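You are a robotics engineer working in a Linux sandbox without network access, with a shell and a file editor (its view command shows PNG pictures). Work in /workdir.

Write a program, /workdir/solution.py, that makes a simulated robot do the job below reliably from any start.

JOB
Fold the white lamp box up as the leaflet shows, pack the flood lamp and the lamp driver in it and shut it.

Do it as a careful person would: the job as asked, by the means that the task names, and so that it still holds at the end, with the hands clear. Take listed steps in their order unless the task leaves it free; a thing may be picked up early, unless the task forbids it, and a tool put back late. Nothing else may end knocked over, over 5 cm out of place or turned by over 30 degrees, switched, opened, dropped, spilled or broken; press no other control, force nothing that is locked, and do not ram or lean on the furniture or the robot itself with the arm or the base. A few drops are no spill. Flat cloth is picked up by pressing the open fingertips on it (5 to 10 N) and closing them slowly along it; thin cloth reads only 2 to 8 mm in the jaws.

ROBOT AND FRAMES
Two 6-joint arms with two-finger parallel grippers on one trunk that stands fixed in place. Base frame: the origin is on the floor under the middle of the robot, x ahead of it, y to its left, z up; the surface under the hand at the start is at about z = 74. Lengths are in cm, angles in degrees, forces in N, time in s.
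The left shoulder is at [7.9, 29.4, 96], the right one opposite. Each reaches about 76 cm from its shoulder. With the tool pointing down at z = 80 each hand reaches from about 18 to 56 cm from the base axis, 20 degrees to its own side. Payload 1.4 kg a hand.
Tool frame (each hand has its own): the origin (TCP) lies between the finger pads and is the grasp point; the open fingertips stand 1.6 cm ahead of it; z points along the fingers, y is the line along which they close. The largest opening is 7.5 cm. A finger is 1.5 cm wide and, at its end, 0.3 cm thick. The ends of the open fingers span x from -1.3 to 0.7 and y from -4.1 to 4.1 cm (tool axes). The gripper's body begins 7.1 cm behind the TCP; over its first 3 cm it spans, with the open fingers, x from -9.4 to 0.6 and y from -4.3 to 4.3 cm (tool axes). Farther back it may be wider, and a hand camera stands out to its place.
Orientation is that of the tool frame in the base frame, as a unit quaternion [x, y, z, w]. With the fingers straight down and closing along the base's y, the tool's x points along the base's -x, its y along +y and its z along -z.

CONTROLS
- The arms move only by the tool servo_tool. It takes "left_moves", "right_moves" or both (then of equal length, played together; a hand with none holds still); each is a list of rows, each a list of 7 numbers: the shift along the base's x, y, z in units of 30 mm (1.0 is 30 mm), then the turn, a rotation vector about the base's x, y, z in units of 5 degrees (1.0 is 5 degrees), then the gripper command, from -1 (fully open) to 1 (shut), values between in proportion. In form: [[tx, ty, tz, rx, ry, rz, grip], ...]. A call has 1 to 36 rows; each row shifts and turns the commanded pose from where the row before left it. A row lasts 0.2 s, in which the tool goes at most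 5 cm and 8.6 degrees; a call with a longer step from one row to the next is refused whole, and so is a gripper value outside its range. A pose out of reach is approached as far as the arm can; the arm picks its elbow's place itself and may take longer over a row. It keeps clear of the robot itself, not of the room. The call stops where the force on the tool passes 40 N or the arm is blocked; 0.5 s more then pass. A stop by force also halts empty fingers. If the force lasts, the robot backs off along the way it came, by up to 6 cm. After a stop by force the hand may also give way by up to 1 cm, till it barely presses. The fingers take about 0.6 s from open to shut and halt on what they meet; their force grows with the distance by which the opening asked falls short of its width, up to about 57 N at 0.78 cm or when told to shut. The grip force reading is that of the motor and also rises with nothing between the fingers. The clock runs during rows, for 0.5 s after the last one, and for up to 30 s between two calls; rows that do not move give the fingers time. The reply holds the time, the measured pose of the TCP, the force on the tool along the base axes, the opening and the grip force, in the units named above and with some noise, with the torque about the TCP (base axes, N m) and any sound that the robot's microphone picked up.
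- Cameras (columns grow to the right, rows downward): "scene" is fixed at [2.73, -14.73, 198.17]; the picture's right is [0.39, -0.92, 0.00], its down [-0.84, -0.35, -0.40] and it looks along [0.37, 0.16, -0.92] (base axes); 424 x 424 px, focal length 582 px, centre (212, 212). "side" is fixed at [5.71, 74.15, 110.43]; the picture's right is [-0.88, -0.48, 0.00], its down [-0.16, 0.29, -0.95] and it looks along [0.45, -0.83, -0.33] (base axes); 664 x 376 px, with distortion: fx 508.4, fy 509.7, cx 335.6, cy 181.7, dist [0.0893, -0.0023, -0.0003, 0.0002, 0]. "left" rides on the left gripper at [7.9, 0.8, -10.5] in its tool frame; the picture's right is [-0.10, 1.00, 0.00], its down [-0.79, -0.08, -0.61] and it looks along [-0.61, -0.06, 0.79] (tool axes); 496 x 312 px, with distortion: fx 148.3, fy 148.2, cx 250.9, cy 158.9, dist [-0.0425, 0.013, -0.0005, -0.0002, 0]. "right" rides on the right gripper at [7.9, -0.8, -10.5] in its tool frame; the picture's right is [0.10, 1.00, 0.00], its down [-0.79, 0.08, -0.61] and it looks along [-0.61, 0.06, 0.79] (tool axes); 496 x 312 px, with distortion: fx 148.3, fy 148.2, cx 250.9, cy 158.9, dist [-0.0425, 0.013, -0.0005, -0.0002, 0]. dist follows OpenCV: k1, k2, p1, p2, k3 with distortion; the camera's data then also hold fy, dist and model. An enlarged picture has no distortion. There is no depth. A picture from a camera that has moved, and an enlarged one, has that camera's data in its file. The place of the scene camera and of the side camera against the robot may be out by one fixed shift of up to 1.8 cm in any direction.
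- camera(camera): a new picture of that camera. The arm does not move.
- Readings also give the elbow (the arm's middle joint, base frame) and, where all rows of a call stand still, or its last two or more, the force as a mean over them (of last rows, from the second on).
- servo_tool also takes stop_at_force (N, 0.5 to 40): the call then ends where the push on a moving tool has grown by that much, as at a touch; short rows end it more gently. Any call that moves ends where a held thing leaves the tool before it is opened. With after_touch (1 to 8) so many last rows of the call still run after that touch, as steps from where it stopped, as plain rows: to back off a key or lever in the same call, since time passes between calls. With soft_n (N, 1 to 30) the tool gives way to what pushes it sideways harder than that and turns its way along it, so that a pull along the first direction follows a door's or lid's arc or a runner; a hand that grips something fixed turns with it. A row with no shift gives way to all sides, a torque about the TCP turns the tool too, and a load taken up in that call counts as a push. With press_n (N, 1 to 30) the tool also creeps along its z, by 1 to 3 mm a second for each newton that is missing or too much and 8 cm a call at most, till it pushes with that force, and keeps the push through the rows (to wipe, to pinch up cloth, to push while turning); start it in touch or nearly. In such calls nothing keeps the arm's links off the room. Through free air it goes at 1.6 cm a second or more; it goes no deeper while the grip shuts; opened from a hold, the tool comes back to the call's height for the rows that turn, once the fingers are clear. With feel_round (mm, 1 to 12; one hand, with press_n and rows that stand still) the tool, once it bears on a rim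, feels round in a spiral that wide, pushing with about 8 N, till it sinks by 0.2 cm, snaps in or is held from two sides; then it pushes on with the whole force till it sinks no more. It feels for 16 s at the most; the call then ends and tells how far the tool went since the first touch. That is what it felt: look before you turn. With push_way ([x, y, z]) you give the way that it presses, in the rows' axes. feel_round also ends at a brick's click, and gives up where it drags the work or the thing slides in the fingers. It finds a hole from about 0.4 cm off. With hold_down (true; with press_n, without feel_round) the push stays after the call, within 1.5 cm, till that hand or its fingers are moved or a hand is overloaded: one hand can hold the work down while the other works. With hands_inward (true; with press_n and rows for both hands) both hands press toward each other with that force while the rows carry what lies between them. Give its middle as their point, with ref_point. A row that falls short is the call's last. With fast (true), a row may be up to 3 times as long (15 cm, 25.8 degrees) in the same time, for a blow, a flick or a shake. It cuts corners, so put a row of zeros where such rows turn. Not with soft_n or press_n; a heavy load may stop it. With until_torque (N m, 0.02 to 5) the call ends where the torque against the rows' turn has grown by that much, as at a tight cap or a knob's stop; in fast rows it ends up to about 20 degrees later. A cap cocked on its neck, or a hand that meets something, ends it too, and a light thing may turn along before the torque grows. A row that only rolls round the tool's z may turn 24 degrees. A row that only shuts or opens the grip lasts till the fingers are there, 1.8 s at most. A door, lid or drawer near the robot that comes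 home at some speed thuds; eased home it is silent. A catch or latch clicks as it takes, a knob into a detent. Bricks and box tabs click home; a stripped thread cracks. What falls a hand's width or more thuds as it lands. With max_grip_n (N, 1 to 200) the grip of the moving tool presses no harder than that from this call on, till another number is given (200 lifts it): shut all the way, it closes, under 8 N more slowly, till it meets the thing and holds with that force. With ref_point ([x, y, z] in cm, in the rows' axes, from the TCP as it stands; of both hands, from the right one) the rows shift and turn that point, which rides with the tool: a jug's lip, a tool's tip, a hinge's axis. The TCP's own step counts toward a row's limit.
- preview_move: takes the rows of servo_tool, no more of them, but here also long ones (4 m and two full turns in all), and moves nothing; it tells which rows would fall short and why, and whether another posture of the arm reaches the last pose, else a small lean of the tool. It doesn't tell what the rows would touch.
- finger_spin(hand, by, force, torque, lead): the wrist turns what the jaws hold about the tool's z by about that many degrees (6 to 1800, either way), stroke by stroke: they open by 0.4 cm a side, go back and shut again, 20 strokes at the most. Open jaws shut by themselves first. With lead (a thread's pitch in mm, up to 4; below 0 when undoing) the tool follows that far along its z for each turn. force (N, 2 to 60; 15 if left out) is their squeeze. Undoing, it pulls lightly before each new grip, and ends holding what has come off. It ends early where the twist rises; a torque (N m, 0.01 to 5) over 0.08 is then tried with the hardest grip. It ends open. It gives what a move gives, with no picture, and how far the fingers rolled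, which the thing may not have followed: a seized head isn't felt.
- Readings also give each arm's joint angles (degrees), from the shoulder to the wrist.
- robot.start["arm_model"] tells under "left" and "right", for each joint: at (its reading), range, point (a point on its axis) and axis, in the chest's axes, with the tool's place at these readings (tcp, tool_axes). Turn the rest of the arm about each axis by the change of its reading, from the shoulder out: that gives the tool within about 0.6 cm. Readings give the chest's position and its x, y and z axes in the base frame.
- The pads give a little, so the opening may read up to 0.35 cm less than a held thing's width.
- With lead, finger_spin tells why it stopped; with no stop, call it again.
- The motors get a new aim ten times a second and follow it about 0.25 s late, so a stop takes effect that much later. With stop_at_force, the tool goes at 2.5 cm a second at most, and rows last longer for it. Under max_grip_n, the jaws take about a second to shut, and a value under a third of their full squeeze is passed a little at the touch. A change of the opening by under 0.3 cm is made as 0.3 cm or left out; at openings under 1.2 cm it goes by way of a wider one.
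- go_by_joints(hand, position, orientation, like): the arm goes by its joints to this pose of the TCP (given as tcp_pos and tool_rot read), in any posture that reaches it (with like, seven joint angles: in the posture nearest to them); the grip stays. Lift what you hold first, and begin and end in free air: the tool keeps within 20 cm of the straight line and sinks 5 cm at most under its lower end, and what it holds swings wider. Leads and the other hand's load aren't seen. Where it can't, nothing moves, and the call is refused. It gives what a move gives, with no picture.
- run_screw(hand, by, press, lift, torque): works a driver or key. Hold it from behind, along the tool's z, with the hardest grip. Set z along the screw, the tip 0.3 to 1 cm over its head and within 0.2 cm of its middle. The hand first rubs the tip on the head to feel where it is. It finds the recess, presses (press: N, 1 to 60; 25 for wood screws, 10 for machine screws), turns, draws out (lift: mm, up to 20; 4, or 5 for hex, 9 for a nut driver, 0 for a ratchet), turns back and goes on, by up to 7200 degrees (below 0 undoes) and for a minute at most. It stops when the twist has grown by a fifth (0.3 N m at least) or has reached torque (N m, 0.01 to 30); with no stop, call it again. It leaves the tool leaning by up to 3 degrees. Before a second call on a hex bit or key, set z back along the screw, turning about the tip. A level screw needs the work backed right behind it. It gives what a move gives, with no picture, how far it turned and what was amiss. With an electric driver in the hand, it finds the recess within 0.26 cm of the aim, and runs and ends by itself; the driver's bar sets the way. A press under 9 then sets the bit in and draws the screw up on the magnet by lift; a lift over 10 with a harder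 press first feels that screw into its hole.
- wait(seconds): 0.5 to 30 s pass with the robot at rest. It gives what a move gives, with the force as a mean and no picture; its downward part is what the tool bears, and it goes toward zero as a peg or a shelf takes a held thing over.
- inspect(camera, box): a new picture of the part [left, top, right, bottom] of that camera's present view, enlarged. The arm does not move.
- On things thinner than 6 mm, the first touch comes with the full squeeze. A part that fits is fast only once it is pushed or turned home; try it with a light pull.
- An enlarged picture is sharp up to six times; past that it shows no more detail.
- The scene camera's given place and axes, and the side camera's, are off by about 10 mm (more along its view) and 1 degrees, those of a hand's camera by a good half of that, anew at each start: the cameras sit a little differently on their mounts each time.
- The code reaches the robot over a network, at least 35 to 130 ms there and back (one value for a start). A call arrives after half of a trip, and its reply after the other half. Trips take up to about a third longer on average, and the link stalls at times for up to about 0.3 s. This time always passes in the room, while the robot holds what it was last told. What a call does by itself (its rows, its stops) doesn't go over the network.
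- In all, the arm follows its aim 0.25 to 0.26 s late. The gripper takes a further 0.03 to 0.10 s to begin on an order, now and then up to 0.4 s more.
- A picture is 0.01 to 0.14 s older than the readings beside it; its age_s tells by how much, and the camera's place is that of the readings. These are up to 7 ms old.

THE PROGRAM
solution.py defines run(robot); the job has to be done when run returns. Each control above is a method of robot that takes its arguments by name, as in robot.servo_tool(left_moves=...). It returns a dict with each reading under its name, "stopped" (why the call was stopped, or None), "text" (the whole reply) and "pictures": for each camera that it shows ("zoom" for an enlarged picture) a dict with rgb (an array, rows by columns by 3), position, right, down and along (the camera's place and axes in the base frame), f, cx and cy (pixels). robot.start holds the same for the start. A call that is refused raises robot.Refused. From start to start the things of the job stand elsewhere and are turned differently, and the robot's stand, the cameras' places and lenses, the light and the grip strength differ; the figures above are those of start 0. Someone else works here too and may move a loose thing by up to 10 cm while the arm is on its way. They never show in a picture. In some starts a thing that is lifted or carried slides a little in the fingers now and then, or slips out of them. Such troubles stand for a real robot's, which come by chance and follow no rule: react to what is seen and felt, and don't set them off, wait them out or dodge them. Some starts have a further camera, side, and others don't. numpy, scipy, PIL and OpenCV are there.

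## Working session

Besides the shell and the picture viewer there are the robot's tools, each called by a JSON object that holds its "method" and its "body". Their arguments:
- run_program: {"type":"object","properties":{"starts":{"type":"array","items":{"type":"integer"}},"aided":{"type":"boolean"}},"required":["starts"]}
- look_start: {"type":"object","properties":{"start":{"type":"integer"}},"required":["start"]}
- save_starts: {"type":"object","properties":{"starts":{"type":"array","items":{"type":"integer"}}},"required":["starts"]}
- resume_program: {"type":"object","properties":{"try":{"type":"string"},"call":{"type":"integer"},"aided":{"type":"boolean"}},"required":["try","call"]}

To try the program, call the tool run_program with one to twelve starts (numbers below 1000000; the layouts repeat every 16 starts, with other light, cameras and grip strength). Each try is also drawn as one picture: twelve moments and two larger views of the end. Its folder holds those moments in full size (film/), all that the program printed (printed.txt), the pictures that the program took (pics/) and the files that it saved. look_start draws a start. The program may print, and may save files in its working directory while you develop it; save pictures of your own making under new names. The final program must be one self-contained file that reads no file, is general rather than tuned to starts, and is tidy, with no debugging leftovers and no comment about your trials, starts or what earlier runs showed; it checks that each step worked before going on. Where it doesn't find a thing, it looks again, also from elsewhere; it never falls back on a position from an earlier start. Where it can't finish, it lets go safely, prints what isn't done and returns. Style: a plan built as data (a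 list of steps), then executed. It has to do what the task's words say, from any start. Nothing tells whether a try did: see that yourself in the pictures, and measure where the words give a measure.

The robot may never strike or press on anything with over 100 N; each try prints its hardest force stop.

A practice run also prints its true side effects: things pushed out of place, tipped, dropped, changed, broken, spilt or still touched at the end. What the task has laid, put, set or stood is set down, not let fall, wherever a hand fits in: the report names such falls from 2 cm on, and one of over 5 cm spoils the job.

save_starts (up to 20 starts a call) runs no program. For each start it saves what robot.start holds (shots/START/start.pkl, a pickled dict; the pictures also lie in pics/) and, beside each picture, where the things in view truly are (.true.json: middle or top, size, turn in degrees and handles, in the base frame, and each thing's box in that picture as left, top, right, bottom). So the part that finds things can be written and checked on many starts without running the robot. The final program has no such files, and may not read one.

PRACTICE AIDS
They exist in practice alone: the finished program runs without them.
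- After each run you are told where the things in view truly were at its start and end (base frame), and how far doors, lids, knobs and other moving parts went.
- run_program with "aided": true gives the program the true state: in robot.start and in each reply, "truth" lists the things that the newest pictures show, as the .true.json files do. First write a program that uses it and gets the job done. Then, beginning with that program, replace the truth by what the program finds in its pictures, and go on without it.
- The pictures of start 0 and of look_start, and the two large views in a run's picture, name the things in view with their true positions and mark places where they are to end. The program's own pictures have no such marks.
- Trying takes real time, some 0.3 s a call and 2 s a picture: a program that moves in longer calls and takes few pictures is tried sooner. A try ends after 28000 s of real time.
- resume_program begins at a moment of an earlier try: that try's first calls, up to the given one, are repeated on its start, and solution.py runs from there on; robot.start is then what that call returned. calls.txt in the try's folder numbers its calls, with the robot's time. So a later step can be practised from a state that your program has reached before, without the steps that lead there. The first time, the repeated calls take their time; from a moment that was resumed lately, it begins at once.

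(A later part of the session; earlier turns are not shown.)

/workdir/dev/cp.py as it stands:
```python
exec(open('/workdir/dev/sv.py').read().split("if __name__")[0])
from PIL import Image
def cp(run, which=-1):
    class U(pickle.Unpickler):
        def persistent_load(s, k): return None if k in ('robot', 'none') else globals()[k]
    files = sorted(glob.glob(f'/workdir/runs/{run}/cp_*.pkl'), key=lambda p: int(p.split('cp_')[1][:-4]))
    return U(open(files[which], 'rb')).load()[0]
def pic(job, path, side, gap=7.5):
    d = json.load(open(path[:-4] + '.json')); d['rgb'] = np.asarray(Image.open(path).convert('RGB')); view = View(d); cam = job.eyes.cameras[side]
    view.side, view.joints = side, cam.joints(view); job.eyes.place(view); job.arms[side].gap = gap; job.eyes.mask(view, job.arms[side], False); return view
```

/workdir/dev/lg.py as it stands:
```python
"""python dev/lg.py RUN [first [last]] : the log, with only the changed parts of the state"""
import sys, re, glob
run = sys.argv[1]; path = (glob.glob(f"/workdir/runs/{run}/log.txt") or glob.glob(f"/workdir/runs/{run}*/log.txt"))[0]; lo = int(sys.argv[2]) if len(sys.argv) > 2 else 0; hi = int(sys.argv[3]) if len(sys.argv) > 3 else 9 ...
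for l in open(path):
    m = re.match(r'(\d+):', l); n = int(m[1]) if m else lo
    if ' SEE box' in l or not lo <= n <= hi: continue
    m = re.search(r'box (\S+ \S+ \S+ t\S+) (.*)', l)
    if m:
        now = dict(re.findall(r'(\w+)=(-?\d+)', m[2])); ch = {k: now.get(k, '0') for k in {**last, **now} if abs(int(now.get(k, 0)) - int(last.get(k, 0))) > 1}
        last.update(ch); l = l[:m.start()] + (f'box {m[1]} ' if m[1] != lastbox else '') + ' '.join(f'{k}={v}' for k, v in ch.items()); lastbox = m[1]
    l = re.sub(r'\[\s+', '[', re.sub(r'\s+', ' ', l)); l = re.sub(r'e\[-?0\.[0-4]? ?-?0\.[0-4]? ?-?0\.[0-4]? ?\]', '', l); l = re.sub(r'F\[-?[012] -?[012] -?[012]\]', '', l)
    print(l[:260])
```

```bash
cd /workdir; python dev/lg.py 054_start108 14 70 | cut -c1-260; echo; python dev/lg.py 054_start140 14 70 | cut -c1-260; echo; python dev/lg.py 054_start124 14 75 | cut -c1-260
```

```text
15:10s blank (26.6,-3.7,-45.3) true (27.2,-3.7,-45.0) edge 14.0 goal (34.0,4.0,-88.0) 8 {} 
15:10s DO 1 set the lamp driver aside 
16:14s l[-15.9 23.3 15.9] r[18.2 -10.2 16. ] box 27.2 -3.7 -45 t0 
17:14s l[-10.8 18.5 20.1] r[13.4 -5.1 20.2] 
20:16s l[-15.8 23.6 15.9] r[18.2 -10.4 15.9] 
21:17s l[-15.2 36.9 15. ] r[31.8 -9.7 14.9] 
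24:19s l[-15.4 23.7 15.9]e[0.6 -0.1 -0.1] r[18.5 -10.3 16.1] 
25:20s l[-22.2 25.7 14.9] r[20.5 -16.7 15. ] 
29:22s r[25.6 -30.7 9. ] l[-15.5 23.3 16. ] 
33:24s r[25.7 -30.2 3.8] 
34:25s r[25.7 -30.2 0.8] 
35:29s r[25.5 -30.1 2.8] 
36:31s r[31.8 -10.8 2.8] 
37:32s r[31.6 -11. 3. ] 
38:34s r[31.9 -10.7 0.6]F[0 -1 3] 
39:36s r[31.2 -11.5 4. ] 
40:37s r[30.2 -12.6 10.6]e[-0.1 0. 0.6] 
41:37s DO 2 set the flood lamp aside 
49:37s DO 2 set the flood lamp aside 
50:39s l[-15.5 23.3 15.9] r[18.1 -10.6 16.3] 
51:40s l[-10.6 18.6 20.1] r[13.2 -5.3 20.3] 
54:42s l[-15.9 23.5 15.8] r[18.1 -10.4 16. ] 
55:43s l[-15.6 36.6 14.9] r[31.6 -10. 14.9] 
58:45s l[-15.6 23.3 16. ]F[-3 0 0] r[18.5 -10.1 15.9] 
59:46s l[-22.4 25.3 15. ] r[20.5 -17. 14.9] 
70:46s DO 2 set the flood lamp aside 

15:10s blank (26.7,-3.7,-45.3) true (27.2,-3.7,-45.0) edge 14.7 goal (34.0,4.0,-88.0) 8 {} 
15:10s DO 1 set the lamp driver aside 
16:13s l[-15.9 23.3 16.1] r[18.2 -10.3 16.1] box 27.2 -3.7 -45 t0 
17:14s l[-10.7 18.2 20.4] r[13.1 -5.5 20.5]e[-0. 0.1 0.5] 
20:16s l[-16. 23.1 15.9] r[18.1 -10.5 16.1] 
21:17s l[-15.4 36.6 14.8] r[31.5 -9.9 14.9] 
24:19s l[-15.7 23.4 15.8] r[18.3 -10.2 16. ] 
25:20s l[-22.4 25.4 15. ] r[20.3 -17. 15. ] 
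29:22s r[25.8 -30.4 8.8] l[-15.6 23.3 16.2] 
33:24s r[25.3 -30.4 3.8] 
34:25s r[25.9 -30.3 0.8] 
35:29s r[25.5 -30.2 2.9] 
36:31s r[25.8 -30.2 10. ] 
36:31s DO 1 set the lamp driver aside 
38:34s r[25.6 -30.3 9. ] l[-15.6 23.3 16.1] 
40:34s DO 1 set the lamp driver aside 
41:36s l[-15.6 23.3 16.1] r[18.3 -10.2 15.8] 
42:37s l[-10.6 18.1 20.4] r[13.2 -5.3 20.4] 
45:39s l[-16. 23.3 15.9] r[18.3 -10.5 16.1] 
46:40s l[-15.3 36.7 14.9] r[31.9 -9.7 15. ] 
49:42s l[-15.9 23.4 16. ] r[18.3 -10.1 16.2] 
50:43s l[-22.5 25.5 15. ] r[20.4 -16.7 14.9] 
53:44s l[-16. 23.3 16.2] r[18.1 -10.4 16. ] 
54:45s l[-5.3 18.1 21.2] r[12.9 0.2 21. ] 
56:45s FAILED 1 set the lamp driver aside the lamp driver is not to be seen 
56:45s CP failed 

15:12s blank (26.6,-3.8,-45.7) true (27.2,-3.7,-45.0) edge 13.0 goal (34.0,4.0,-88.0) 8 {} 
15:12s DO 1 set the lamp driver aside 
16:15s l[-16. 23.4 16.2] r[18.3 -10.1 16. ] box 27.2 -3.7 -45 t0 
17:16s l[-10.8 18.1 20.3] r[13.4 -5.2 20.2] 
20:18s l[-15.8 23.4 16. ] r[18.3 -10.4 15.9] 
21:19s l[-15.8 36.6 15.1] r[31.5 -9.4 15.1] 
24:21s l[-15.9 23.3 16.1] r[18.3 -9.9 16. ] 
25:22s l[-22.4 25.3 15.1] r[20.4 -16.4 15.1] 
29:25s r[25.9 -30.2 8.9] l[-15.9 23.3 16.2] 
33:26s r[25.3 -29.9 4. ] 
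34:27s r[25.8 -29.8 0.6] 
35:31s r[25.7 -29.8 2.7] 
36:33s r[31.4 -10.5 2.7] 
37:34s r[31.3 -10.7 3. ] 
38:35s r[31.6 -10.5 0.4] 
39:38s r[31.1 -11.1 4. ]F[3 -1 -1] 
40:39s r[30.3 -12.2 10.7]e[0.1 -0. 0.7] 
41:39s DO 2 set the flood lamp aside 
50:44s l[-26.1 15.7 8.9] r[18.1 -9.8 16.2] 
54:46s l[-25.8 15.2 4.2] 
55:47s l[-25.4 15.7 1.1] 
56:50s l[-25.4 15.6 2.7] 
57:53s l[-15.8 36.1 2.5]F[-3 0 0] 
58:54s l[-16.2 36. 3. ] 
59:55s l[-16. 36.2 1.4]e[0.3 -0. 0.6]F[0 0 4] 
60:58s l[-17. 35.2 4. ]e[-0.7 -0.1 0.2] 
61:59s l[-17.7 34.6 10.8]e[0. 0. 0.8] 
62:59s DO 3 lay the flat box crosswise 
63:62s l[-13.4 -0.3 0.9]e[-0.7 0.3 -0.1] r[22.5 -9.9 0.9]e[-0.7 -0.1 -0.1] 
64:64s TEXT left hand out of reach, approached as far as the arm can: row 6 (row 6: the arm would meet the robot's body; short by 0.7 cm and 2.0 degrees) 
65:65s TEXT left hand out of reach, approached as far as the arm can: row 1 (row 1: the arm would meet the robot's body; short by 1.3 cm and 4.0 degrees) 
65:65s l[-12.9 -0.3 -0.1]F[0 0 8] r[22.8 -9.3 -0.4]F[1 0 12] 
66:70s l[-11.8 0.3 -0.2]e[-0.6 1. -0.2]F[-4 7 8] r[20.7 -8.2 -0.2]e[-1. 0.4 -0.2]F[1 -6 3] box 27.2 -3.5 -45 t0 
67:75s l[-7.7 17.7 -0.5]e[0.2 -0.6 -0.5]F[2 3 5] r[10.6 -9. -0.1]e[0.6 0.2 -0.1]F[-2 -3 2] box 35.8 3.9 -87 t0 
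68:77s l[-9. 19.2 7.7] r[11.9 -10.5 7.8] 
69:79s l[-5.2 17. 12.2] r[13.6 -0.7 12. ]F[-3 0 0] 
71:79s CP after 3 
71:79s DO 4 lift the end of the lid 
73:82s l[1.5 -0.2 7.1] r[29.1 -0.2 8.8] 
74:84s l[1.6 -0.6 1.1]e[-0.6 -0.1 0.1] 
75:86s l[0.9 -0.7 -0.7]e[-0.7 0.6 -0.9]F[0 -2 12] 
```

```bash
cd /workdir; cat src/e_track.py; cat dev/ts.py; ls runs/054_start104/v_29*
```

```text
NAMES = list(PANELS)
CREASES = NAMES[1:]
SPACING, TURNS = 0.4, 12
CAMERA_SPREAD = vec(0.25, 0.25, 0.25, 0.5, 0.5, 0.5)


def panel_rims():
    """Points along all cut edges and creases of the flat blank: place, direction, panel, and whether on that panel's crease."""
    rows = []
    for index, name in enumerate(NAMES):
        for point, way in zip(*rim(name, SPACING)):
            beyond = [other for other in NAMES if other != name
                      and cv2.pointPolygonTest(np.float32(PANELS[other][3]), tuple(map(float, (point + 0.08 * way)[:2])), False) > 0]
            if not any(PANELS[other][0] == name for other in beyond):
                rows.append((point, np.cross([0, 0, 1], way), index, PANELS[name][0] in beyond))
    return tuple(map(np.array, zip(*rows)))


def panel_map():
    """For each square millimetre of the flat blank, the number of its panel."""
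    numbers = np.full((600, 600), -1, np.int16)
    for index, name in enumerate(NAMES):
        cv2.fillPoly(numbers, [np.int32(np.round(np.array(PANELS[name][3])[:, ::-1] * 10 + 300))], index)
    return numbers


RIM, ALONG_RIM, RIM_PANEL, ON_CREASE = panel_rims()
PANEL_MAP = panel_map()
BORDER, BORDER_PANEL = map(np.concatenate, zip(*(
    ([(*(a + (b - a) * share), CARD / 2) for a, b in zip(outline, np.roll(outline, -1, axis=0)) for share in (0, 1 / 3, 2 / 3)], [index] * 3 * len(outline))
    for index, outline in enumerate(np.array(panel[3]) for panel in PANELS.values()))))


class Shape:
    """The box in the base frame, for a state: x, y, heading and the angles of all creases."""

    def __init__(self, state):
        box, places = Frame(*state[:3]), folded(dict(zip(CREASES, state[3:])))
        self.axes = box.axes @ np.array([places[name][0] for name in NAMES])
        self.shifts = box.to_base([places[name][1] for name in NAMES])
        self.points = self.placed(RIM, RIM_PANEL)
        self.sharp = ~ON_CREASE | (np.abs(np.r_[0, state[3:]][RIM_PANEL]) > 25)

    def placed(self, points, panels):
        return np.einsum('nij,nj->ni', self.axes[panels], points) + self.shifts[panels]

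    def visible(self, eye):
        """Which rim points no other panel hides."""
        local = (np.vstack([eye, self.points])[None] - self.shifts[:, None]) @ self.axes - [0, 0, CARD / 2]
        rays = local[:, 1:] - local[:, :1]
        share = -local[:, :1, 2] / (rays[..., 2] + 1e-9)
        panel, point = np.nonzero((share > 0) & (share < 1 - 0.45 / np.linalg.norm(self.points - eye, axis=1)))
        cells = np.clip((local[panel, 0, :2] + share[panel, point, None] * rays[panel, point, :2]) * 10 + 300.5, 0, 599).astype(int)
        seen = self.sharp.copy()
        seen[point[(PANEL_MAP[cells[:, 0], cells[:, 1]] == panel) & (panel != RIM_PANEL[point])]] = False
        return seen


def edge_filters():
    y, x = np.mgrid[-8:9, -8:9]
    for angle in np.arange(TURNS) * 180 / TURNS:
        along, across = x * cos(angle) + y * sin(angle), y * cos(angle) - x * sin(angle)
        kernel = across * np.exp(-0.5 * (along / 3) ** 2 - 0.5 * across ** 2)
        yield np.float32(2 * kernel / np.abs(kernel).sum())


class Evidence:
    """What a picture says about the box: its straight edges in each direction, and where something white hides the table."""

    def __init__(self, view, table, box):
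        self.view, self.nudge = view, np.zeros(6)
        self.scale = view.focal[0] / min(np.linalg.norm(view.place - box.origin) ** 2 / 25, 25)
        white = np.percentile(view.light, 97)
        shade = np.log(view.light + 0.2 * white)
        steps = np.array([np.abs(cv2.filter2D(shade, -1, kernel)) for kernel in edge_filters()])
        steps = np.maximum(steps - 0.6 * steps.max(axis=0), 0) * 2.5
        faint = max(0.03, 5 * np.median(steps.max(axis=0)[view.light > 0.5 * white]))
        self.edges = np.log1p((steps / faint) ** 2).clip(0, 6).astype(np.float32)
        self.near_edge = np.array([cv2.GaussianBlur(cv2.dilate(np.minimum(layer / 1.4, 1), np.ones((3, 3))), (0, 0), 0.8) for layer in self.edges])
        height, width = view.light.shape
        ground = view.on_level(np.dstack(np.meshgrid(np.arange(2.0, width, 4), np.arange(2.0, height, 4))), TABLE)
        on_table = cv2.resize(View.read(table.room, table.cells(ground) + 0.5), (width, height)) > 1.5
        green = view.green - np.median(view.green[view.light > 0.8 * white])
        self.hiding = (np.float32((green < 0.05) & (view.light > 0.35 * white) & on_table) - (green > 0.12)) * view.clear

    def trace(self, shape):
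        """The visible rim points: their numbers, pixels, direction in the picture, apparent length in cm and pixels to a cm."""
        camera = self.view.nudged(self.nudge)
        index = np.flatnonzero(shape.visible(camera[0]))
        pixels = self.view.project(shape.points[index], camera)
        inside = self.view.read(self.view.clear, np.vstack([pixels, [0, 0]]))[:-1] > 0.99
        index, pixels = index[inside], pixels[inside]
        ways = self.view.project(shape.placed(RIM[index] + 0.1 * ALONG_RIM[index], RIM_PANEL[index]), camera) - pixels
        rays = shape.points[index] - camera[0]
        scale = self.view.focal[0] / np.linalg.norm(rays, axis=1)
        facing = np.abs(np.sum(shape.axes[RIM_PANEL[index], :, 2] * rays, axis=1)) / np.linalg.norm(rays, axis=1)
        length = SPACING * np.minimum(np.linalg.norm(ways, axis=1) * 10 / scale, 1) * np.minimum(0.5 + 4 * facing, 1)
        return index, pixels, np.degrees(np.arctan2(ways[:, 1], ways[:, 0])), length, scale

    @staticmethod
    def read(layers, pixels, directions):
        layer = np.round(directions * TURNS / 180).astype(int) % TURNS
        return layers[layer, np.clip(pixels[..., 1].astype(int), 0, layers.shape[1] - 1), np.clip(pixels[..., 0].astype(int), 0, layers.shape[2] - 1)]

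    def silhouette(self, shape):
        border = np.int32((self.view.project(shape.placed(BORDER, BORDER_PANEL), self.view.nudged(self.nudge)) - 0.5) * 16)
        covered = np.zeros(self.hiding.shape, np.uint8)
        for index in range(len(NAMES)):
            cv2.fillPoly(covered, [border[BORDER_PANEL == index]], 1, shift=4)
        return covered

    def score(self, shape):
        """How well the shape agrees with the picture, in cm of edge."""
        _, pixels, directions, length, _ = self.trace(shape)
        edges = length @ (self.read(self.near_edge, pixels, directions) - 0.35)
        return edges + cv2.sumElems(cv2.bitwise_and(self.hiding, self.hiding, mask=self.silhouette(shape)))[0] / self.scale ** 2

    def matches(self, shape, reach):
        """For each visible rim point with an edge within reach (cm): its number, that edge's pixel, its normal and its weight."""
        index, pixels, directions, length, scale = self.trace(shape)
        normals, shares = np.c_[-sin(directions), cos(directions)], np.linspace(-1, 1, 31)
        line = pixels[:, None] + normals[:, None] * (np.maximum(reach * scale, 2.5)[:, None] * shares)[..., None]
        edges = self.read(self.edges, line, directions[:, None])
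        best = np.argmax(edges * (1 - 0.6 * np.abs(shares)), axis=1)
        rows = np.arange(len(index))
        near = edges ** 4 * (np.linalg.norm(line - line[rows, best, None], axis=2) < 1.6) + 1e-9
        targets = np.sum(line * near[..., None], axis=1) / near.sum(axis=1)[:, None]
        found = edges[rows, best] > 0.7
        return index[found], targets[found], (normals / np.hypot(0.6, 0.12 * scale)[:, None])[found], length[found] / 2.5


class Fit:
    """Fits the state of the box to some pictures."""

    def __init__(self, views, table, expected, spread):
        self.pictures = [Evidence(view, table, Frame(*expected[:3])) for view in views]
        self.expected, self.spread, self.state = expected, spread, expected.copy()

    def score(self, state):
        shape = Shape(state)
        return sum(picture.score(shape) for picture in self.pictures) - np.sum(np.log1p(((state - self.expected) / self.spread) ** 2))

    def choose(self, changes):
        best = max(changes, key=lambda change: self.score(self.state + change))
        self.state = self.state + best
        return best.any()

    def shift(self, sizes):
        """Moves and turns the whole box, in ever smaller steps."""
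        for size in sizes:
            steps = np.eye(len(self.state))[:3] * vec(size, size, 4 * size)[:, None]
            for _ in range(8):
                if not self.choose([0 * steps[0], *steps, *-steps]):
                    break

    def scan(self, name, angles):
        number = 3 + CREASES.index(name)
        self.choose(np.outer(np.r_[0, angles - self.state[number]], np.eye(len(self.state))[number]))

    def refine(self, reaches):
        """Least squares on the distances between rims and edges, with the cameras allowed to be a little off."""
        start, count = self.state.copy(), len(self.state)
        middle = np.r_[np.where(np.abs(start - self.expected) < 2 * self.spread, self.expected, start), np.zeros(6 * len(self.pictures))]
        spread = np.r_[self.spread, np.tile(CAMERA_SPREAD, len(self.pictures))]
        for reach in reaches:
            shape = Shape(self.state)
            matches = [picture.matches(shape, reach) for picture in self.pictures]

            def misfit(values):
                points = Shape(values[:count]).points
                return np.concatenate([np.sum((picture.view.project(points[index], picture.view.nudged(nudge)) - targets) * normals, axis=1)
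                                       for picture, nudge, (index, targets, normals, _) in zip(self.pictures, values[count:].reshape(-1, 6), matches)])
            values = np.r_[self.state, np.ravel([picture.nudge for picture in self.pictures])]
            errors, lengths = misfit(values), np.concatenate([match[3] for match in matches])
            slopes = np.array([misfit(values + 0.01 * step) - errors for step in np.diag(spread)]).T * 100
            change, off = np.zeros(len(values)), (values - middle) / spread
            for _ in range(6):
                weights = lengths / (1 + ((errors + slopes @ change) / max(1.2, 3 * reach)) ** 2)
                change = -np.linalg.solve(slopes.T * weights @ slopes + np.eye(len(values)), slopes.T * weights @ errors + off)
            values += change * spread
            self.state = values[:count]
            for picture, nudge in zip(self.pictures, values[count:].reshape(-1, 6)):
                picture.nudge = nudge

    def settle(self, starts, loose):
        """From states that are about in the right place to the exact one. The loose creases are tried at every angle."""
        def scan():
            for name in loose:
                self.scan(name, np.arange(-30 * ('ear' in name), 125, 5))
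        found = []
        for self.state in starts:
            self.shift((2, 1, 0.5))
            scan()
            found.append(self.state)
        self.state = max(found, key=self.score)
        self.refine((1, 0.6))
        scan()
        self.refine((0.5, 0.3))

    def search(self, start):
        """The rough state of a box that may be far from where it was expected."""
        self.spread, found = np.r_[8, 8, 30, self.spread[3:]], []
        for yaw in (0, -25, 25, -50, 50):
            self.state = start + yaw * np.eye(len(start))[2]
            self.shift((8, 4, 2))
            found.append(self.state)
        return max(found, key=self.score)

    def shares(self):
        """The share of the silhouette that lies on bare table, and the share of the visible rims that lies on edges."""
        shape, inside, lengths, on_edges = Shape(self.state), [], [], []
        for picture in self.pictures:
            _, pixels, directions, length, _ = picture.trace(shape)
            inside += list(picture.hiding[cv2.erode(picture.silhouette(shape), np.ones((3, 3))) > 0])
            lengths += list(length)
            on_edges += list(picture.read(picture.near_edge, pixels, directions))
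        return (np.sum(np.less(inside, 0)) + 1) / (np.count_nonzero(inside) + 1), np.dot(lengths, on_edges) / (sum(lengths) + 10)

    def agrees(self):
        on_table, on_edges = self.shares()
        as_expected = np.all(np.abs(self.state - self.expected)[:3] < (1.2, 1.2, 5))
        return on_table < 0.015 and on_edges > (0.42 if as_expected else 0.54)
"""python dev/ts.py RUN[:n,n] ... : Job.see replayed on saved pictures (first look only), from the state the program had"""
exec(open('/workdir/dev/cp.py').read())
cv2.setNumThreads(1)
def usual_of(title):
    s = 'left' if 'left' in title else 'right'
    if 'end of the lid' in title: return {'tuck': 36}
    if 'raise the back' in title: return {'back': 43, 'tuck': 8}
    if 'raise the front' in title: return {'front': 35}
    if 'front and back' in title: return {'front': 82, 'back': 88, **{n: -14 for n in CREASES if 'ear' in n}}
    if ' ear in' in title: return {title[9:-3]: 90}
    if 'front wall upright' in title: return {'front': 89}
    if 'back wall upright' in title: return {'back': 91}
    if 'lift the end' in title: return {f'{s} inner': 32}
    if 'raise the' in title: return {f'{s} outer': 43, f'{s} inner': 16}
    if 'crease' in title: return {f'{s} top': 52, f'{s} inner': 40, f'{s} outer': 49}
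    if 'roll' in title or 'lock' in title: return {f'{s} outer': 90, f'{s} top': 90, f'{s} inner': 90}
    if 'wing' in title: return {f'{s} wing': 86}
    if 'tuck' in title: return {'tuck': 65}
    if 'shut' in title: return {'lid': 91, 'tuck': 88}
    return {}
def cases(run):
    L = [l.split() for l in open(f'/workdir/runs/{run}/log.txt') if re.match(r'\d+:\d+s (DO|SAW|FAILED|ALL|  [lr]\[)', l)]
    out, title, step = [], '', 0
    for i, l in enumerate(L):
        if l[1] == 'DO': step, title = int(l[2]), ' '.join(l[3:])
        if l[1] != 'SAW': continue
        n = int(l[0].split(':')[0]); looks = len([w for w in l if re.match(r'\d\.\d+/', w)])
        final = i + 1 == len(L) or L[i + 1][1] in ('DO', 'FAILED', 'ALL')
        nxt = next((int(m[2]) for m in L[i + 1:] if m[1] == 'DO'), 99)
        k = nxt if final and ('roll' in title or 'lock' in title) else step
        files = sorted((f for f in glob.glob(f'/workdir/runs/{run}/v_*1.pkl') if int(os.path.basename(f)[2:5]) <= n))[-2:]
        out.append(dict(run=run, n=n, step=step, title=title, usual=usual_of(title) if final else {}, locked={s for s, m in ((RIGHT, 19), (LEFT, 26)) if k > m}, files=files))
    return out
class Enough(Exception): pass
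JOBS = {}
def replay(c, pictures=False):
    if c['run'] not in JOBS: JOBS[c['run']] = cp(c['run'], 0)
    job = JOBS[c['run']]; views = [load(f) for f in c['files']]; d = views[0].d; T = d['truth']; b = T['white lamp box']
    job.box, job.angles, job.locked = Frame(*d['box']), dict(d['angles']), c['locked']
    true_box = Frame(*d['gauge']).moved(*b['centre'][:2], wrap(b['yaw'] + 90)); true = {**dict.fromkeys(CREASES, 0), **{v: T['white lamp box ' + k]['now'] for k, v in TRUE.items() if 'white lamp box ' + k in T}}
    job.eyes.look = lambda side: views[side == RIGHT]
    def stop(): raise Enough
    job.let_go = stop; fits = []
    if not hasattr(Fit, '_agrees'): Fit._agrees = Fit.agrees
    Fit.agrees = lambda f: (fits.append(f), f._agrees())[1]
    t = time.process_time(); ok = True
    try: job.see(c['usual'])
    except Enough: ok = False
    fit = fits[-1]; tv = np.r_[true_box.x, true_box.y, true_box.yaw, [true[n] for n in CREASES]]; err = fit.state - tv; err[2] = wrap(err[2])
    for side in ('left', 'right'): i = 3 + CREASES.index(side + ' top'); err[i + 1] += err[i]; err[i] = 0
    r = dict(c, ok=ok, err=err, true=tv, quality=fit.shares(), time=time.process_time() - t, fit=fit if pictures else None, views=views if pictures else None)
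    if pictures: r['ims'] = [draw(p.view, Frame(*fit.state[:3]), dict(zip(CREASES, fit.state[3:])), camera=p.view.nudged(p.nudge)) for p in fit.pictures]
    return r
def show(r, limit=8):
    bad = {short(n): f"{r['true'][3 + i]:.0f}{r['err'][3 + i]:+.0f}" for i, n in enumerate(CREASES) if abs(r['err'][3 + i]) > limit}
    if bad or not r['ok'] or np.hypot(*r['err'][:2]) > 1 or abs(r['err'][2]) > 2.5 or r['fit']:
        print(r['run'][:3] + '_' + r['run'][9:], r['n'], 'step', r['step'], 'F' if r['usual'] else ' ', r['err'][:3], *[f'{k}:{v}' for k, v in bad.items()], f"{r['quality'][0]:.3f}/{r['quality'][1]:.2f}", '' if r['ok'] else 'REJECTED')
if __name__ == '__main__':
    from multiprocessing import Pool
    C, pictures = [], ':' in sys.argv[1]
    for a in sys.argv[1:]:
        for d in sorted(glob.glob('/workdir/runs/' + a.split(':')[0])): C += [c for c in cases(os.path.basename(d)) if not pictures or str(c['n']) in a.split(':')[1].split(',')]
    if pictures: R = [replay(c, True) for c in C]; sheet(sum((r['ims'] for r in R), []), 2, 1.5 if len(R) < 4 else 1)
    else:
        with Pool(2) as p: R = p.map(replay, C, 8)
    for r in R: show(r, float(os.environ.get('LIMIT', 8)))
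    E = np.array([r['err'] for r in R if r['ok']] or [np.zeros(19)]); print(len(R), 'rms', np.sqrt((E[:, :3] ** 2).mean(0)).round(2), {short(n): round(v, 1) for n, v in zip(CREASES, np.sqrt((E[:, 3:] ** 2).mean(0)))}, f"{np.mean([r['time'] for r in R]):.1f}s")
runs/054_start104/v_290_left1.pkl
runs/054_start104/v_290_right1.pkl
runs/054_start104/v_295_left1.pkl
runs/054_start104/v_295_right1.pkl
```

```bash
cd /workdir; cat src/d_view.py src/d_witems.py src/c_model.py
```

```text
class View:
    """A picture with its camera. axes holds the picture's right, down and viewing direction as columns."""

    def __init__(self, picture):
        self.rgb = np.asarray(picture['rgb'], np.float32)
        self.place = vec(*picture['position'])
        self.axes = Rotation.from_matrix(np.array([picture[k] for k in ('right', 'down', 'along')], float).T).as_matrix()
        self.focal = vec(picture['f'], picture.get('fy') or picture['f'])
        self.centre = vec(picture['cx'], picture['cy'])
        self.lens = vec(*picture['dist']) if picture.get('dist') is not None else np.zeros(5)
        red, green, _ = cv2.split(cv2.GaussianBlur(self.rgb, (0, 0), 0.8))
        self.green = (green - red) / (green + red + 6)
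        self.light = self.rgb[..., 0].copy()
        self.clear = np.ones(self.light.shape, np.float32)

    def nudged(self, change):
        """The camera's place and axes after a small shift and turn."""
        return self.place + change[:3], turn(*change[3:6]) @ self.axes

    def project(self, points, camera=None):
        """Pixel positions; far outside the picture for what lies behind or beside the camera."""
        place, axes = camera or (self.place, self.axes)
        local = (points - place) @ axes
        depth = np.maximum(local[..., 2], 0.4 * np.linalg.norm(local[..., :2], axis=-1) + 1e-6)
        x, y = local[..., 0] / depth, local[..., 1] / depth
        k1, k2, p1, p2, k3 = self.lens
        r2 = x * x + y * y
        scale = 1 + r2 * (k1 + r2 * (k2 + r2 * k3))
        bent = np.stack([x * scale + 2 * p1 * x * y + p2 * (r2 + 2 * x * x), y * scale + p1 * (r2 + 2 * y * y) + 2 * p2 * x * y], -1)
        return bent * self.focal + self.centre

    def on_level(self, pixels, z):
        """The points at height z that show at these pixels."""
        flat = cv2.undistortPoints(((pixels - self.centre) / self.focal).reshape(-1, 1, 2), np.eye(3), self.lens)
        rays = np.insert(flat.reshape(pixels.shape), 2, 1, axis=-1) @ self.axes.T
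        return self.place + rays * (z - self.place[2]) / np.minimum(rays[..., 2:], -1e-3)

    @staticmethod
    def read(image, pixels):
        """Values at pixel positions, 0 outside the picture."""
        grid = (pixels.reshape(len(pixels), -1, 2) - 0.5).astype(np.float32)
        return cv2.remap(image, grid[..., 0], grid[..., 1], cv2.INTER_LINEAR).reshape(pixels.shape[:-1] + image.shape[2:])

    def card(self):
        """1 where the picture shows something white, -1 where it shows the green table, else 0."""
        table = self.green > 0.14
        white = (self.green < 0.07) & (self.light > 0.6 * np.percentile(self.light, 97))
        return (white.astype(np.float32) - table) * self.clear


def table_grid(cell, xs=(0.0, 90.0), ys=(-66.0, 66.0), z=TABLE):
    x, y = np.meshgrid(np.arange(*xs, cell), np.arange(*ys, cell), indexing='ij')
    return np.stack([x, y, np.full_like(x, z)], -1)


def search_blank(view):
    """The best place for the flat blank in one picture, over all places and headings, and its score."""
    cell, half = 0.5, 52
    grid = table_grid(cell, (-10, 76), (-62, 62))
    seen = view.read(view.card(), view.project(grid))
    best = (0.0, None)
    for yaw in range(-180, 180, 3):
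        shape = np.zeros((2 * half + 1, 2 * half + 1), np.uint8)
        for panel in PANELS.values():
            corners = (np.c_[panel[3], np.zeros(len(panel[3]))] - MIDDLE) @ turn(z=yaw).T / cell + half
            cv2.fillPoly(shape, [np.int32(corners[:, 1::-1].round())], 1)
        inside = shape - cv2.erode(shape, np.ones((15, 15)))
        outside = cv2.dilate(shape, np.ones((11, 11))) - shape
        scores = [cv2.matchTemplate(seen, np.float32(band / band.sum()), cv2.TM_CCORR) for band in (inside, outside)]
        score = np.minimum(scores[0], -scores[1])
        i, j = np.unravel_index(np.argmax(score), score.shape)
        if score[i, j] > best[0]:
            best = (float(score[i, j]), Frame(*(grid[i + half, j + half] - turn(z=yaw) @ MIDDLE)[:2], yaw))
    return best


def image_normals(view, points, outward, along, camera):
    """Pixel positions of edge points, and the unit direction across the edge, pointing outward."""
    pixels = view.project(points, camera)
    tangent = view.project(points + 0.05 * along, camera) - pixels
    normal = np.c_[tangent[:, 1], -tangent[:, 0]] / (np.linalg.norm(tangent, axis=1)[:, None] + 1e-9)
    return pixels, normal * np.sign(np.sum((view.project(points + 0.05 * outward, camera) - pixels) * normal, axis=1))[:, None]


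def fit_outline(view, blank):
    """Moves the camera till the flat blank's outline lies on the edges between card and table.

    Returns the camera's place and axes in the blank's frame, or None if too little of the outline fits.
    """
    points, outward = blank.to_base(OUTLINE), OUTWARD @ blank.axes.T
    change, index = np.zeros(6), np.arange(len(points))
    for reach in (18, 12, 8, 5, 3, 3):
        pixels, normal = image_normals(view, points, outward, np.cross([0, 0, 1], outward), view.nudged(change))
        steps = np.arange(-reach - 4, reach + 4.1, 0.5)
        line = pixels[:, None] + normal[:, None] * steps[:, None]
        light, green, clear = (view.read(image, line) for image in (view.light, view.green, view.clear))
        drop = (light[:, 5:-11] - light[:, 11:-5]) / (light[:, :-16] + 20)
        drop *= (green[:, 16:] > 0.12) & (green[:, :-16] < 0.08) & (clear[:, 16:] * clear[:, :-16] > 0.99)
        best = np.argmax(drop * (1 - 0.5 * np.abs(steps[8:-8]) / reach), axis=1)
        found = drop[index, best] > 0.25
        if found.sum() < 60:
            return None
        near = np.arange(-5, 6)
        slope = np.maximum(light[index[:, None], best[:, None] + 7 + near] - light[index[:, None], best[:, None] + 9 + near], 0) ** 2
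        target = pixels + normal * (steps[8:-8][best] + 0.5 * slope @ near / (slope.sum(axis=1) + 1e-9))[:, None]

        def misfit(c):
            across = np.sum((view.project(points[found], view.nudged(c)) - target[found]) * normal[found], axis=1)
            return np.r_[across, c * vec(0.3, 0.3, 0.3, 0.1, 0.1, 0.1)]
        result = least_squares(misfit, change, loss='cauchy', f_scale=max(0.4, reach / 8))
        change = result.x
    if np.sum(np.abs(result.fun[:-6]) < 0.7) < max(110, 0.8 * found.sum()):
        return None
    place, axes = view.nudged(change)
    return blank.from_base(place), blank.axes.T @ axes


LAMP, DRIVER = 'flood lamp', 'lamp driver'
SIZE = {LAMP: vec(5.6, 5.0, 2.4), DRIVER: vec(7.0, 3.2, 1.8)}
ROUNDING = {LAMP: 0.55, DRIVER: 0.25}
COMPASS = np.array([(cos(a), sin(a)) for a in range(0, 360, 15)])


class Item(NamedTuple):
    """The lamp or the driver as seen: its place, its size along that frame's axes, and how badly that fits."""
    frame: Frame
    size: np.ndarray
    misfit: float


def fit_item(view, name, size, reach, middle, scale):
    """Fits a rounded block to a silhouette, given by how far it reaches in each direction of the picture."""
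    core = corners((-0.5, 0.5), (-0.5, 0.5), (0, 1)) * (size - 2 * ROUNDING[name]) + [0, 0, ROUNDING[name]]

    def misfit(values):
        return ((view.project(Frame(*values).to_base(core)) @ COMPASS.T).max(axis=0) - reach) / scale + ROUNDING[name]
    result = min((least_squares(misfit, [*middle[:2], yaw], x_scale=[1, 1, 15], max_nfev=12) for yaw in (0, 60, 120)),
                 key=lambda fit: fit.cost)
    return Item(Frame(*result.x), size, float(np.sqrt(np.mean(result.fun ** 2))))


def spot_of(view, pixel):
    """The point just above the table that shows at this pixel, and the pixels to a cm there."""
    middle = view.on_level(pixel, TABLE + 1)
    return middle, view.focal[0] / ((middle - view.place) @ view.axes[:, 2])


def solid_things(view, white):
    """What is neither table nor card, which is at least this white. The sides of things mirror some of the table's green."""
    table, span = np.float32(view.green > 0.14), (int(view.focal[0] / 3),) * 2
    plain = view.green < np.maximum(0.11, 0.56 * cv2.blur(view.green * table, span) / (cv2.blur(table, span) + 0.01))
    bright = plain & (view.light > white * np.percentile(view.light, 99))
    _, labels, stats, middles = cv2.connectedComponentsWithStats(np.uint8(bright), connectivity=4)
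    large = [k for k in np.flatnonzero(stats[1:, 4] > 30) + 1 if stats[k, 4] > 30 * spot_of(view, middles[k])[1] ** 2]
    grain = np.ones((1 + 2 * int(1 + view.focal[0] / 300),) * 2, np.uint8)
    solid = plain & (cv2.dilate(np.uint8(np.isin(labels, large)), grain) == 0)
    return cv2.morphologyEx(np.uint8(solid), cv2.MORPH_OPEN, grain) | (view.clear == 0)


def find_items(view):
    """The lamp and the driver, by name, as far as this picture shows them."""
    found, by_table = {}, cv2.dilate(np.float32(view.green > 0.14), np.ones((7, 7)))
    for contour in (contour for white in (0.55, 0.75)
                    for contour in cv2.findContours(solid_things(view, white), cv2.RETR_LIST, cv2.CHAIN_APPROX_NONE)[0]):
        pixels = contour[:, 0] + 0.5
        reach = (pixels @ COMPASS.T).max(axis=0) + 0.3
        middle, scale = spot_of(view, (pixels.min(axis=0) + pixels.max(axis=0)) / 2)
        if not (4 < (reach[:12] + reach[12:]).max() / scale < 16 and 8 < middle[0] < 65 and -64 < middle[1] < 54) \
                or cv2.contourArea(contour, True) > 0 or view.read(view.clear, pixels).min() < 0.7 \
                or pixels.min() < 1 or np.any(pixels.max(axis=0) > np.array(view.light.shape[::-1]) - 1):
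            continue
        name, item = min(((name, fit_item(view, name, SIZE[name], reach, middle, scale)) for name in SIZE), key=lambda fit: fit[1].misfit)
        item = item._replace(misfit=item.misfit * (2 - view.read(by_table, pixels).mean()))
        if item.misfit < (found[name].misfit if name in found else 0.2 + 0.5 / scale):
            found[name] = item
    return found
CARD = 0.2
HALF_WIDTH, HALF_LENGTH, HEIGHT = 5.1, 8.58, 6.19
EAR_HINGE, WING_HINGE, LID_DEPTH = 8.35, 7.75, 9.93


def mirrored(points, sx=1, sy=1):
    return [(sx * x, sy * y) for x, y in points]


def symmetric(half):
    return half + mirrored(half[::-1], sy=-1)


def cut_pattern():
    """The flat blank: for each panel its parent, a point on its crease, its outward way and its outline."""
    ear = [(5.3, 8.35), (5.3, 12.5), (5.7, 12.93), (9.6, 12.93), (11.05, 10.45), (11.15, 8.35)]
    wing = [(11.5, 7.75), (11.8, 9.2), (12.6, 10.5), (14.1, 12.1), (15.8, 12.98), (19.05, 12.98), (20.9, 7.75)]
    corner = [(24.55 + 2.3 * sin(a), 5.03 + 2.3 * cos(a)) for a in (0, 30, 60, 90)]
    notch = [(-11.27, 1.05), (-10.53, 0.74), (-10.22, 0.0)]
    panels = {
        'floor': (None, None, None, symmetric([(-5.1, 8.58), (5.1, 8.58)])),
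        'back': ('floor', (5.1, 0), (1, 0), symmetric([(5.1, 8.35), (11.3, 8.35)])),
        'front': ('floor', (-5.1, 0), (-1, 0), symmetric([(-5.1, 8.35), (-11.27, 8.35)] + notch)),
        'lid': ('back', (11.3, 0), (1, 0), symmetric([(11.3, 7.75), (21.23, 7.75)])),
        'tuck': ('lid', (21.23, 0), (1, 0), symmetric([(21.23, 7.33)] + corner))}
    for side, name in NAME.items():
        for part, parent, crease, outline in (
                ('front ear', 'front', 8.35, mirrored(ear, sx=-1)),
                ('back ear', 'back', 8.35, ear),
                ('wing', 'lid', 7.75, wing),
                ('outer', 'floor', 8.58, [(5.2, 8.58), (5.2, 14.77), (-5.2, 14.77), (-5.2, 8.58)]),
                ('top', name + ' outer', 14.77, [(4.9, 14.77), (4.9, 15.26), (-4.9, 15.26), (-4.9, 14.77)]),
                ('inner', name + ' top', 15.26, [(4.9, 15.26), (4.65, 21.15), (-4.65, 21.15), (-4.9, 15.26)])):
            panels[f'{name} {part}'] = (parent, (0, side * crease), (0, side), mirrored(outline, sy=side))
    return panels


PANELS = cut_pattern()


def folded(angles):
    """For each panel, the turn and the shift that take it from the flat blank to its place in the box frame."""
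    places = {'floor': (np.eye(3), np.zeros(3))}
    for name, (parent, point, way, _) in list(PANELS.items())[1:]:
        point, fold = vec(*point, CARD / 2), turn(way[1] * angles[name], -way[0] * angles[name])
        axes, shift = places[parent]
        places[name] = axes @ fold, axes @ (point - fold @ point) + shift
    return places


def on_panel(angles, name, point):
    """Where a point given in the flat blank has got to."""
    axes, shift = folded(angles)[name]
    return np.asarray(point, float) @ axes.T + shift


def rim(name, spacing):
    """Points along a panel's outline in the flat blank, with the outward direction at each."""
    outline = np.array(PANELS[name][3], float)
    sense = np.sign(cv2.contourArea(outline.astype(np.float32), True))
    points, ways = [], []
    for a, b in zip(outline, np.roll(outline, -1, axis=0)):
        length = np.linalg.norm(b - a)
        count = int(round(length / spacing))
        points += [(*(a + (b - a) * (k + 0.5) / count), CARD / 2) for k in range(count)]
        ways += [(sense * (b[1] - a[1]) / max(length, 1e-6), sense * (a[0] - b[0]) / max(length, 1e-6), 0)] * count
    return np.reshape(points, (-1, 3)), np.reshape(ways, (-1, 3))


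def on_blank(points, margin=0.0):
    """Which of these points of the box frame lie on the flat blank, or within margin of it."""
    outlines = [np.float32(panel[3]) for panel in PANELS.values()]
    return np.array([max(cv2.pointPolygonTest(o, (float(p[0]), float(p[1])), True) for o in outlines) >= -margin for p in points])


def blank_outline():
    points, ways = map(np.vstack, zip(*(rim(name, 0.35) for name in PANELS)))
    free = ~on_blank(points + 0.6 * ways, 0.4)
    return points[free], ways[free]


OUTLINE, OUTWARD = blank_outline()
MIDDLE = np.array([5.0, 0.0, 0.0])
```

```bash
cd /workdir; export OMP_NUM_THREADS=1; python dev/ts.py 054_start104:290 054_start136:285 054_start129:283; grep -n "sheet" -A6 dev/cp.py | head -30; grep "SAW" runs/054_start136/log.txt | tail -4
```

```text
054_104 290 step 30 F [-0.3  0.3 -0.3] tuck:64-76 0.003/0.79 
054_136 285 step 30 F [-0.1  0.3 -0.6] tuck:64-75 0.003/0.78 
054_129 283 step 31 F [ 0.3 -0.4  0.4] rw:162-74 0.001/0.78 
3 rms [0.2 0.3 0.4] {'back': np.float64(0.4), 'front': np.float64(0.4), 'lid': np.float64(0.9), 'tuck': np.float64(61.7), 'lfe': np.float64(0.5), 'lbe': np.float64(0.5), 'lw': np.float64(0.8), 'lo': np.float64(0.4), 'lt': np.float64(0.0), 'li': np.float64(0.5), 'rfe': np.float64(0.3), 'rbe': np.float64(0.4), 'rw': np.float64(43.0), 'ro': np.float64(0.7), 'rt': np.float64(0.0), 'ri': np.float64(0.3)} 2.1s
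280:564s SAW (38.4,0.7,-2.1) err -0.1 0.2 -0.2 0.004/0.75
285:576s SAW (38.4,0.8,-2.5) err -0.1 0.3 -0.6 tuck-75 0.003/0.78
290:588s SAW (38.4,0.8,-2.5) err -0.2 0.2 -0.5 tuck-80 0.003/0.78
295:600s SAW (38.4,0.8,-2.6) err -0.2 0.2 -0.7 tuck-76 0.004/0.77
```

```bash
cd /workdir; export OMP_NUM_THREADS=1; grep -n "def sheet" -A8 dev/*.py | head -20; python dev/ts.py 054_start104:290 054_start136:285 >/dev/null; ls -t /tmp/*.png | head -3
```

```text
dev/rep.py:162:    def sheet(s, cols=4, n=16):
dev/rep.py-163-        F = s.frames if len(s.frames) <= n else [s.frames[int(i)] for i in np.linspace(0, len(s.frames) - 1, n)]; F = F + [F[0] * 0] * (-len(F) % cols)
dev/rep.py-164-        Image.fromarray(np.vstack([np.hstack(F[i:i + cols]) for i in range(0, len(F), cols)])).save('/workdir/pics/m.png')
--
dev/sv.py:29:def sheet(ims, cols=4, scale=1):
dev/sv.py-30-    ims = ims + [np.zeros_like(ims[0])] * (-len(ims) % cols)
dev/sv.py-31-    cv2.imwrite('/workdir/pics/m.png', cv2.resize(np.vstack([np.hstack(ims[k:k + cols]) for k in range(0, len(ims), cols)]), None, fx=scale, fy=scale, interpolation=cv2.INTER_AREA))
dev/sv.py-32-if __name__ == '__main__':
dev/sv.py-33-    S = sees(sys.argv[1]); print([(k, s['step']) for k, s in enumerate(S)]); ims = []
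dev/sv.py-34-    for k in map(int, sys.argv[2:]):
dev/sv.py-35-        for v in S[k]['views']:
dev/sv.py-36-            im = draw(v, S[k]['box'], S[k]['angles']); cv2.putText(im, f"{k}:step{S[k]['step']} {NAME[v.side]}", (3, 14), 0, .5, (0, 255, 255)); ims.append(im)
dev/sv.py-37-    sheet(ims)
--
dev/vw.py:7:def sheet(ims,cols=3,w=None,out='/workdir/pics/m.png'):
dev/vw.py-8-    ims=[np.uint8(np.clip(i,0,255)) for i in ims]
dev/vw.py-9-    if w: ims=[cv2.resize(i,(w,int(i.shape[0]*w/i.shape[1])),interpolation=cv2.INTER_AREA) for i in ims]
dev/vw.py-10-    H=max(i.shape[0] for i in ims); W=max(i.shape[1] for i in ims); M=np.zeros((H*-(-len(ims)//cols),W*cols,3),np.uint8)
dev/vw.py-11-    for k,i in enumerate(ims): M[k//cols*H:k//cols*H+i.shape[0],k%cols*W:k%cols*W+i.shape[1]]=i if i.ndim==3 else i[...,None]
dev/vw.py-12-    cv2.imwrite(out,M[...,::-1])ls: cannot access '/tmp/*.png': No such file or directory
```

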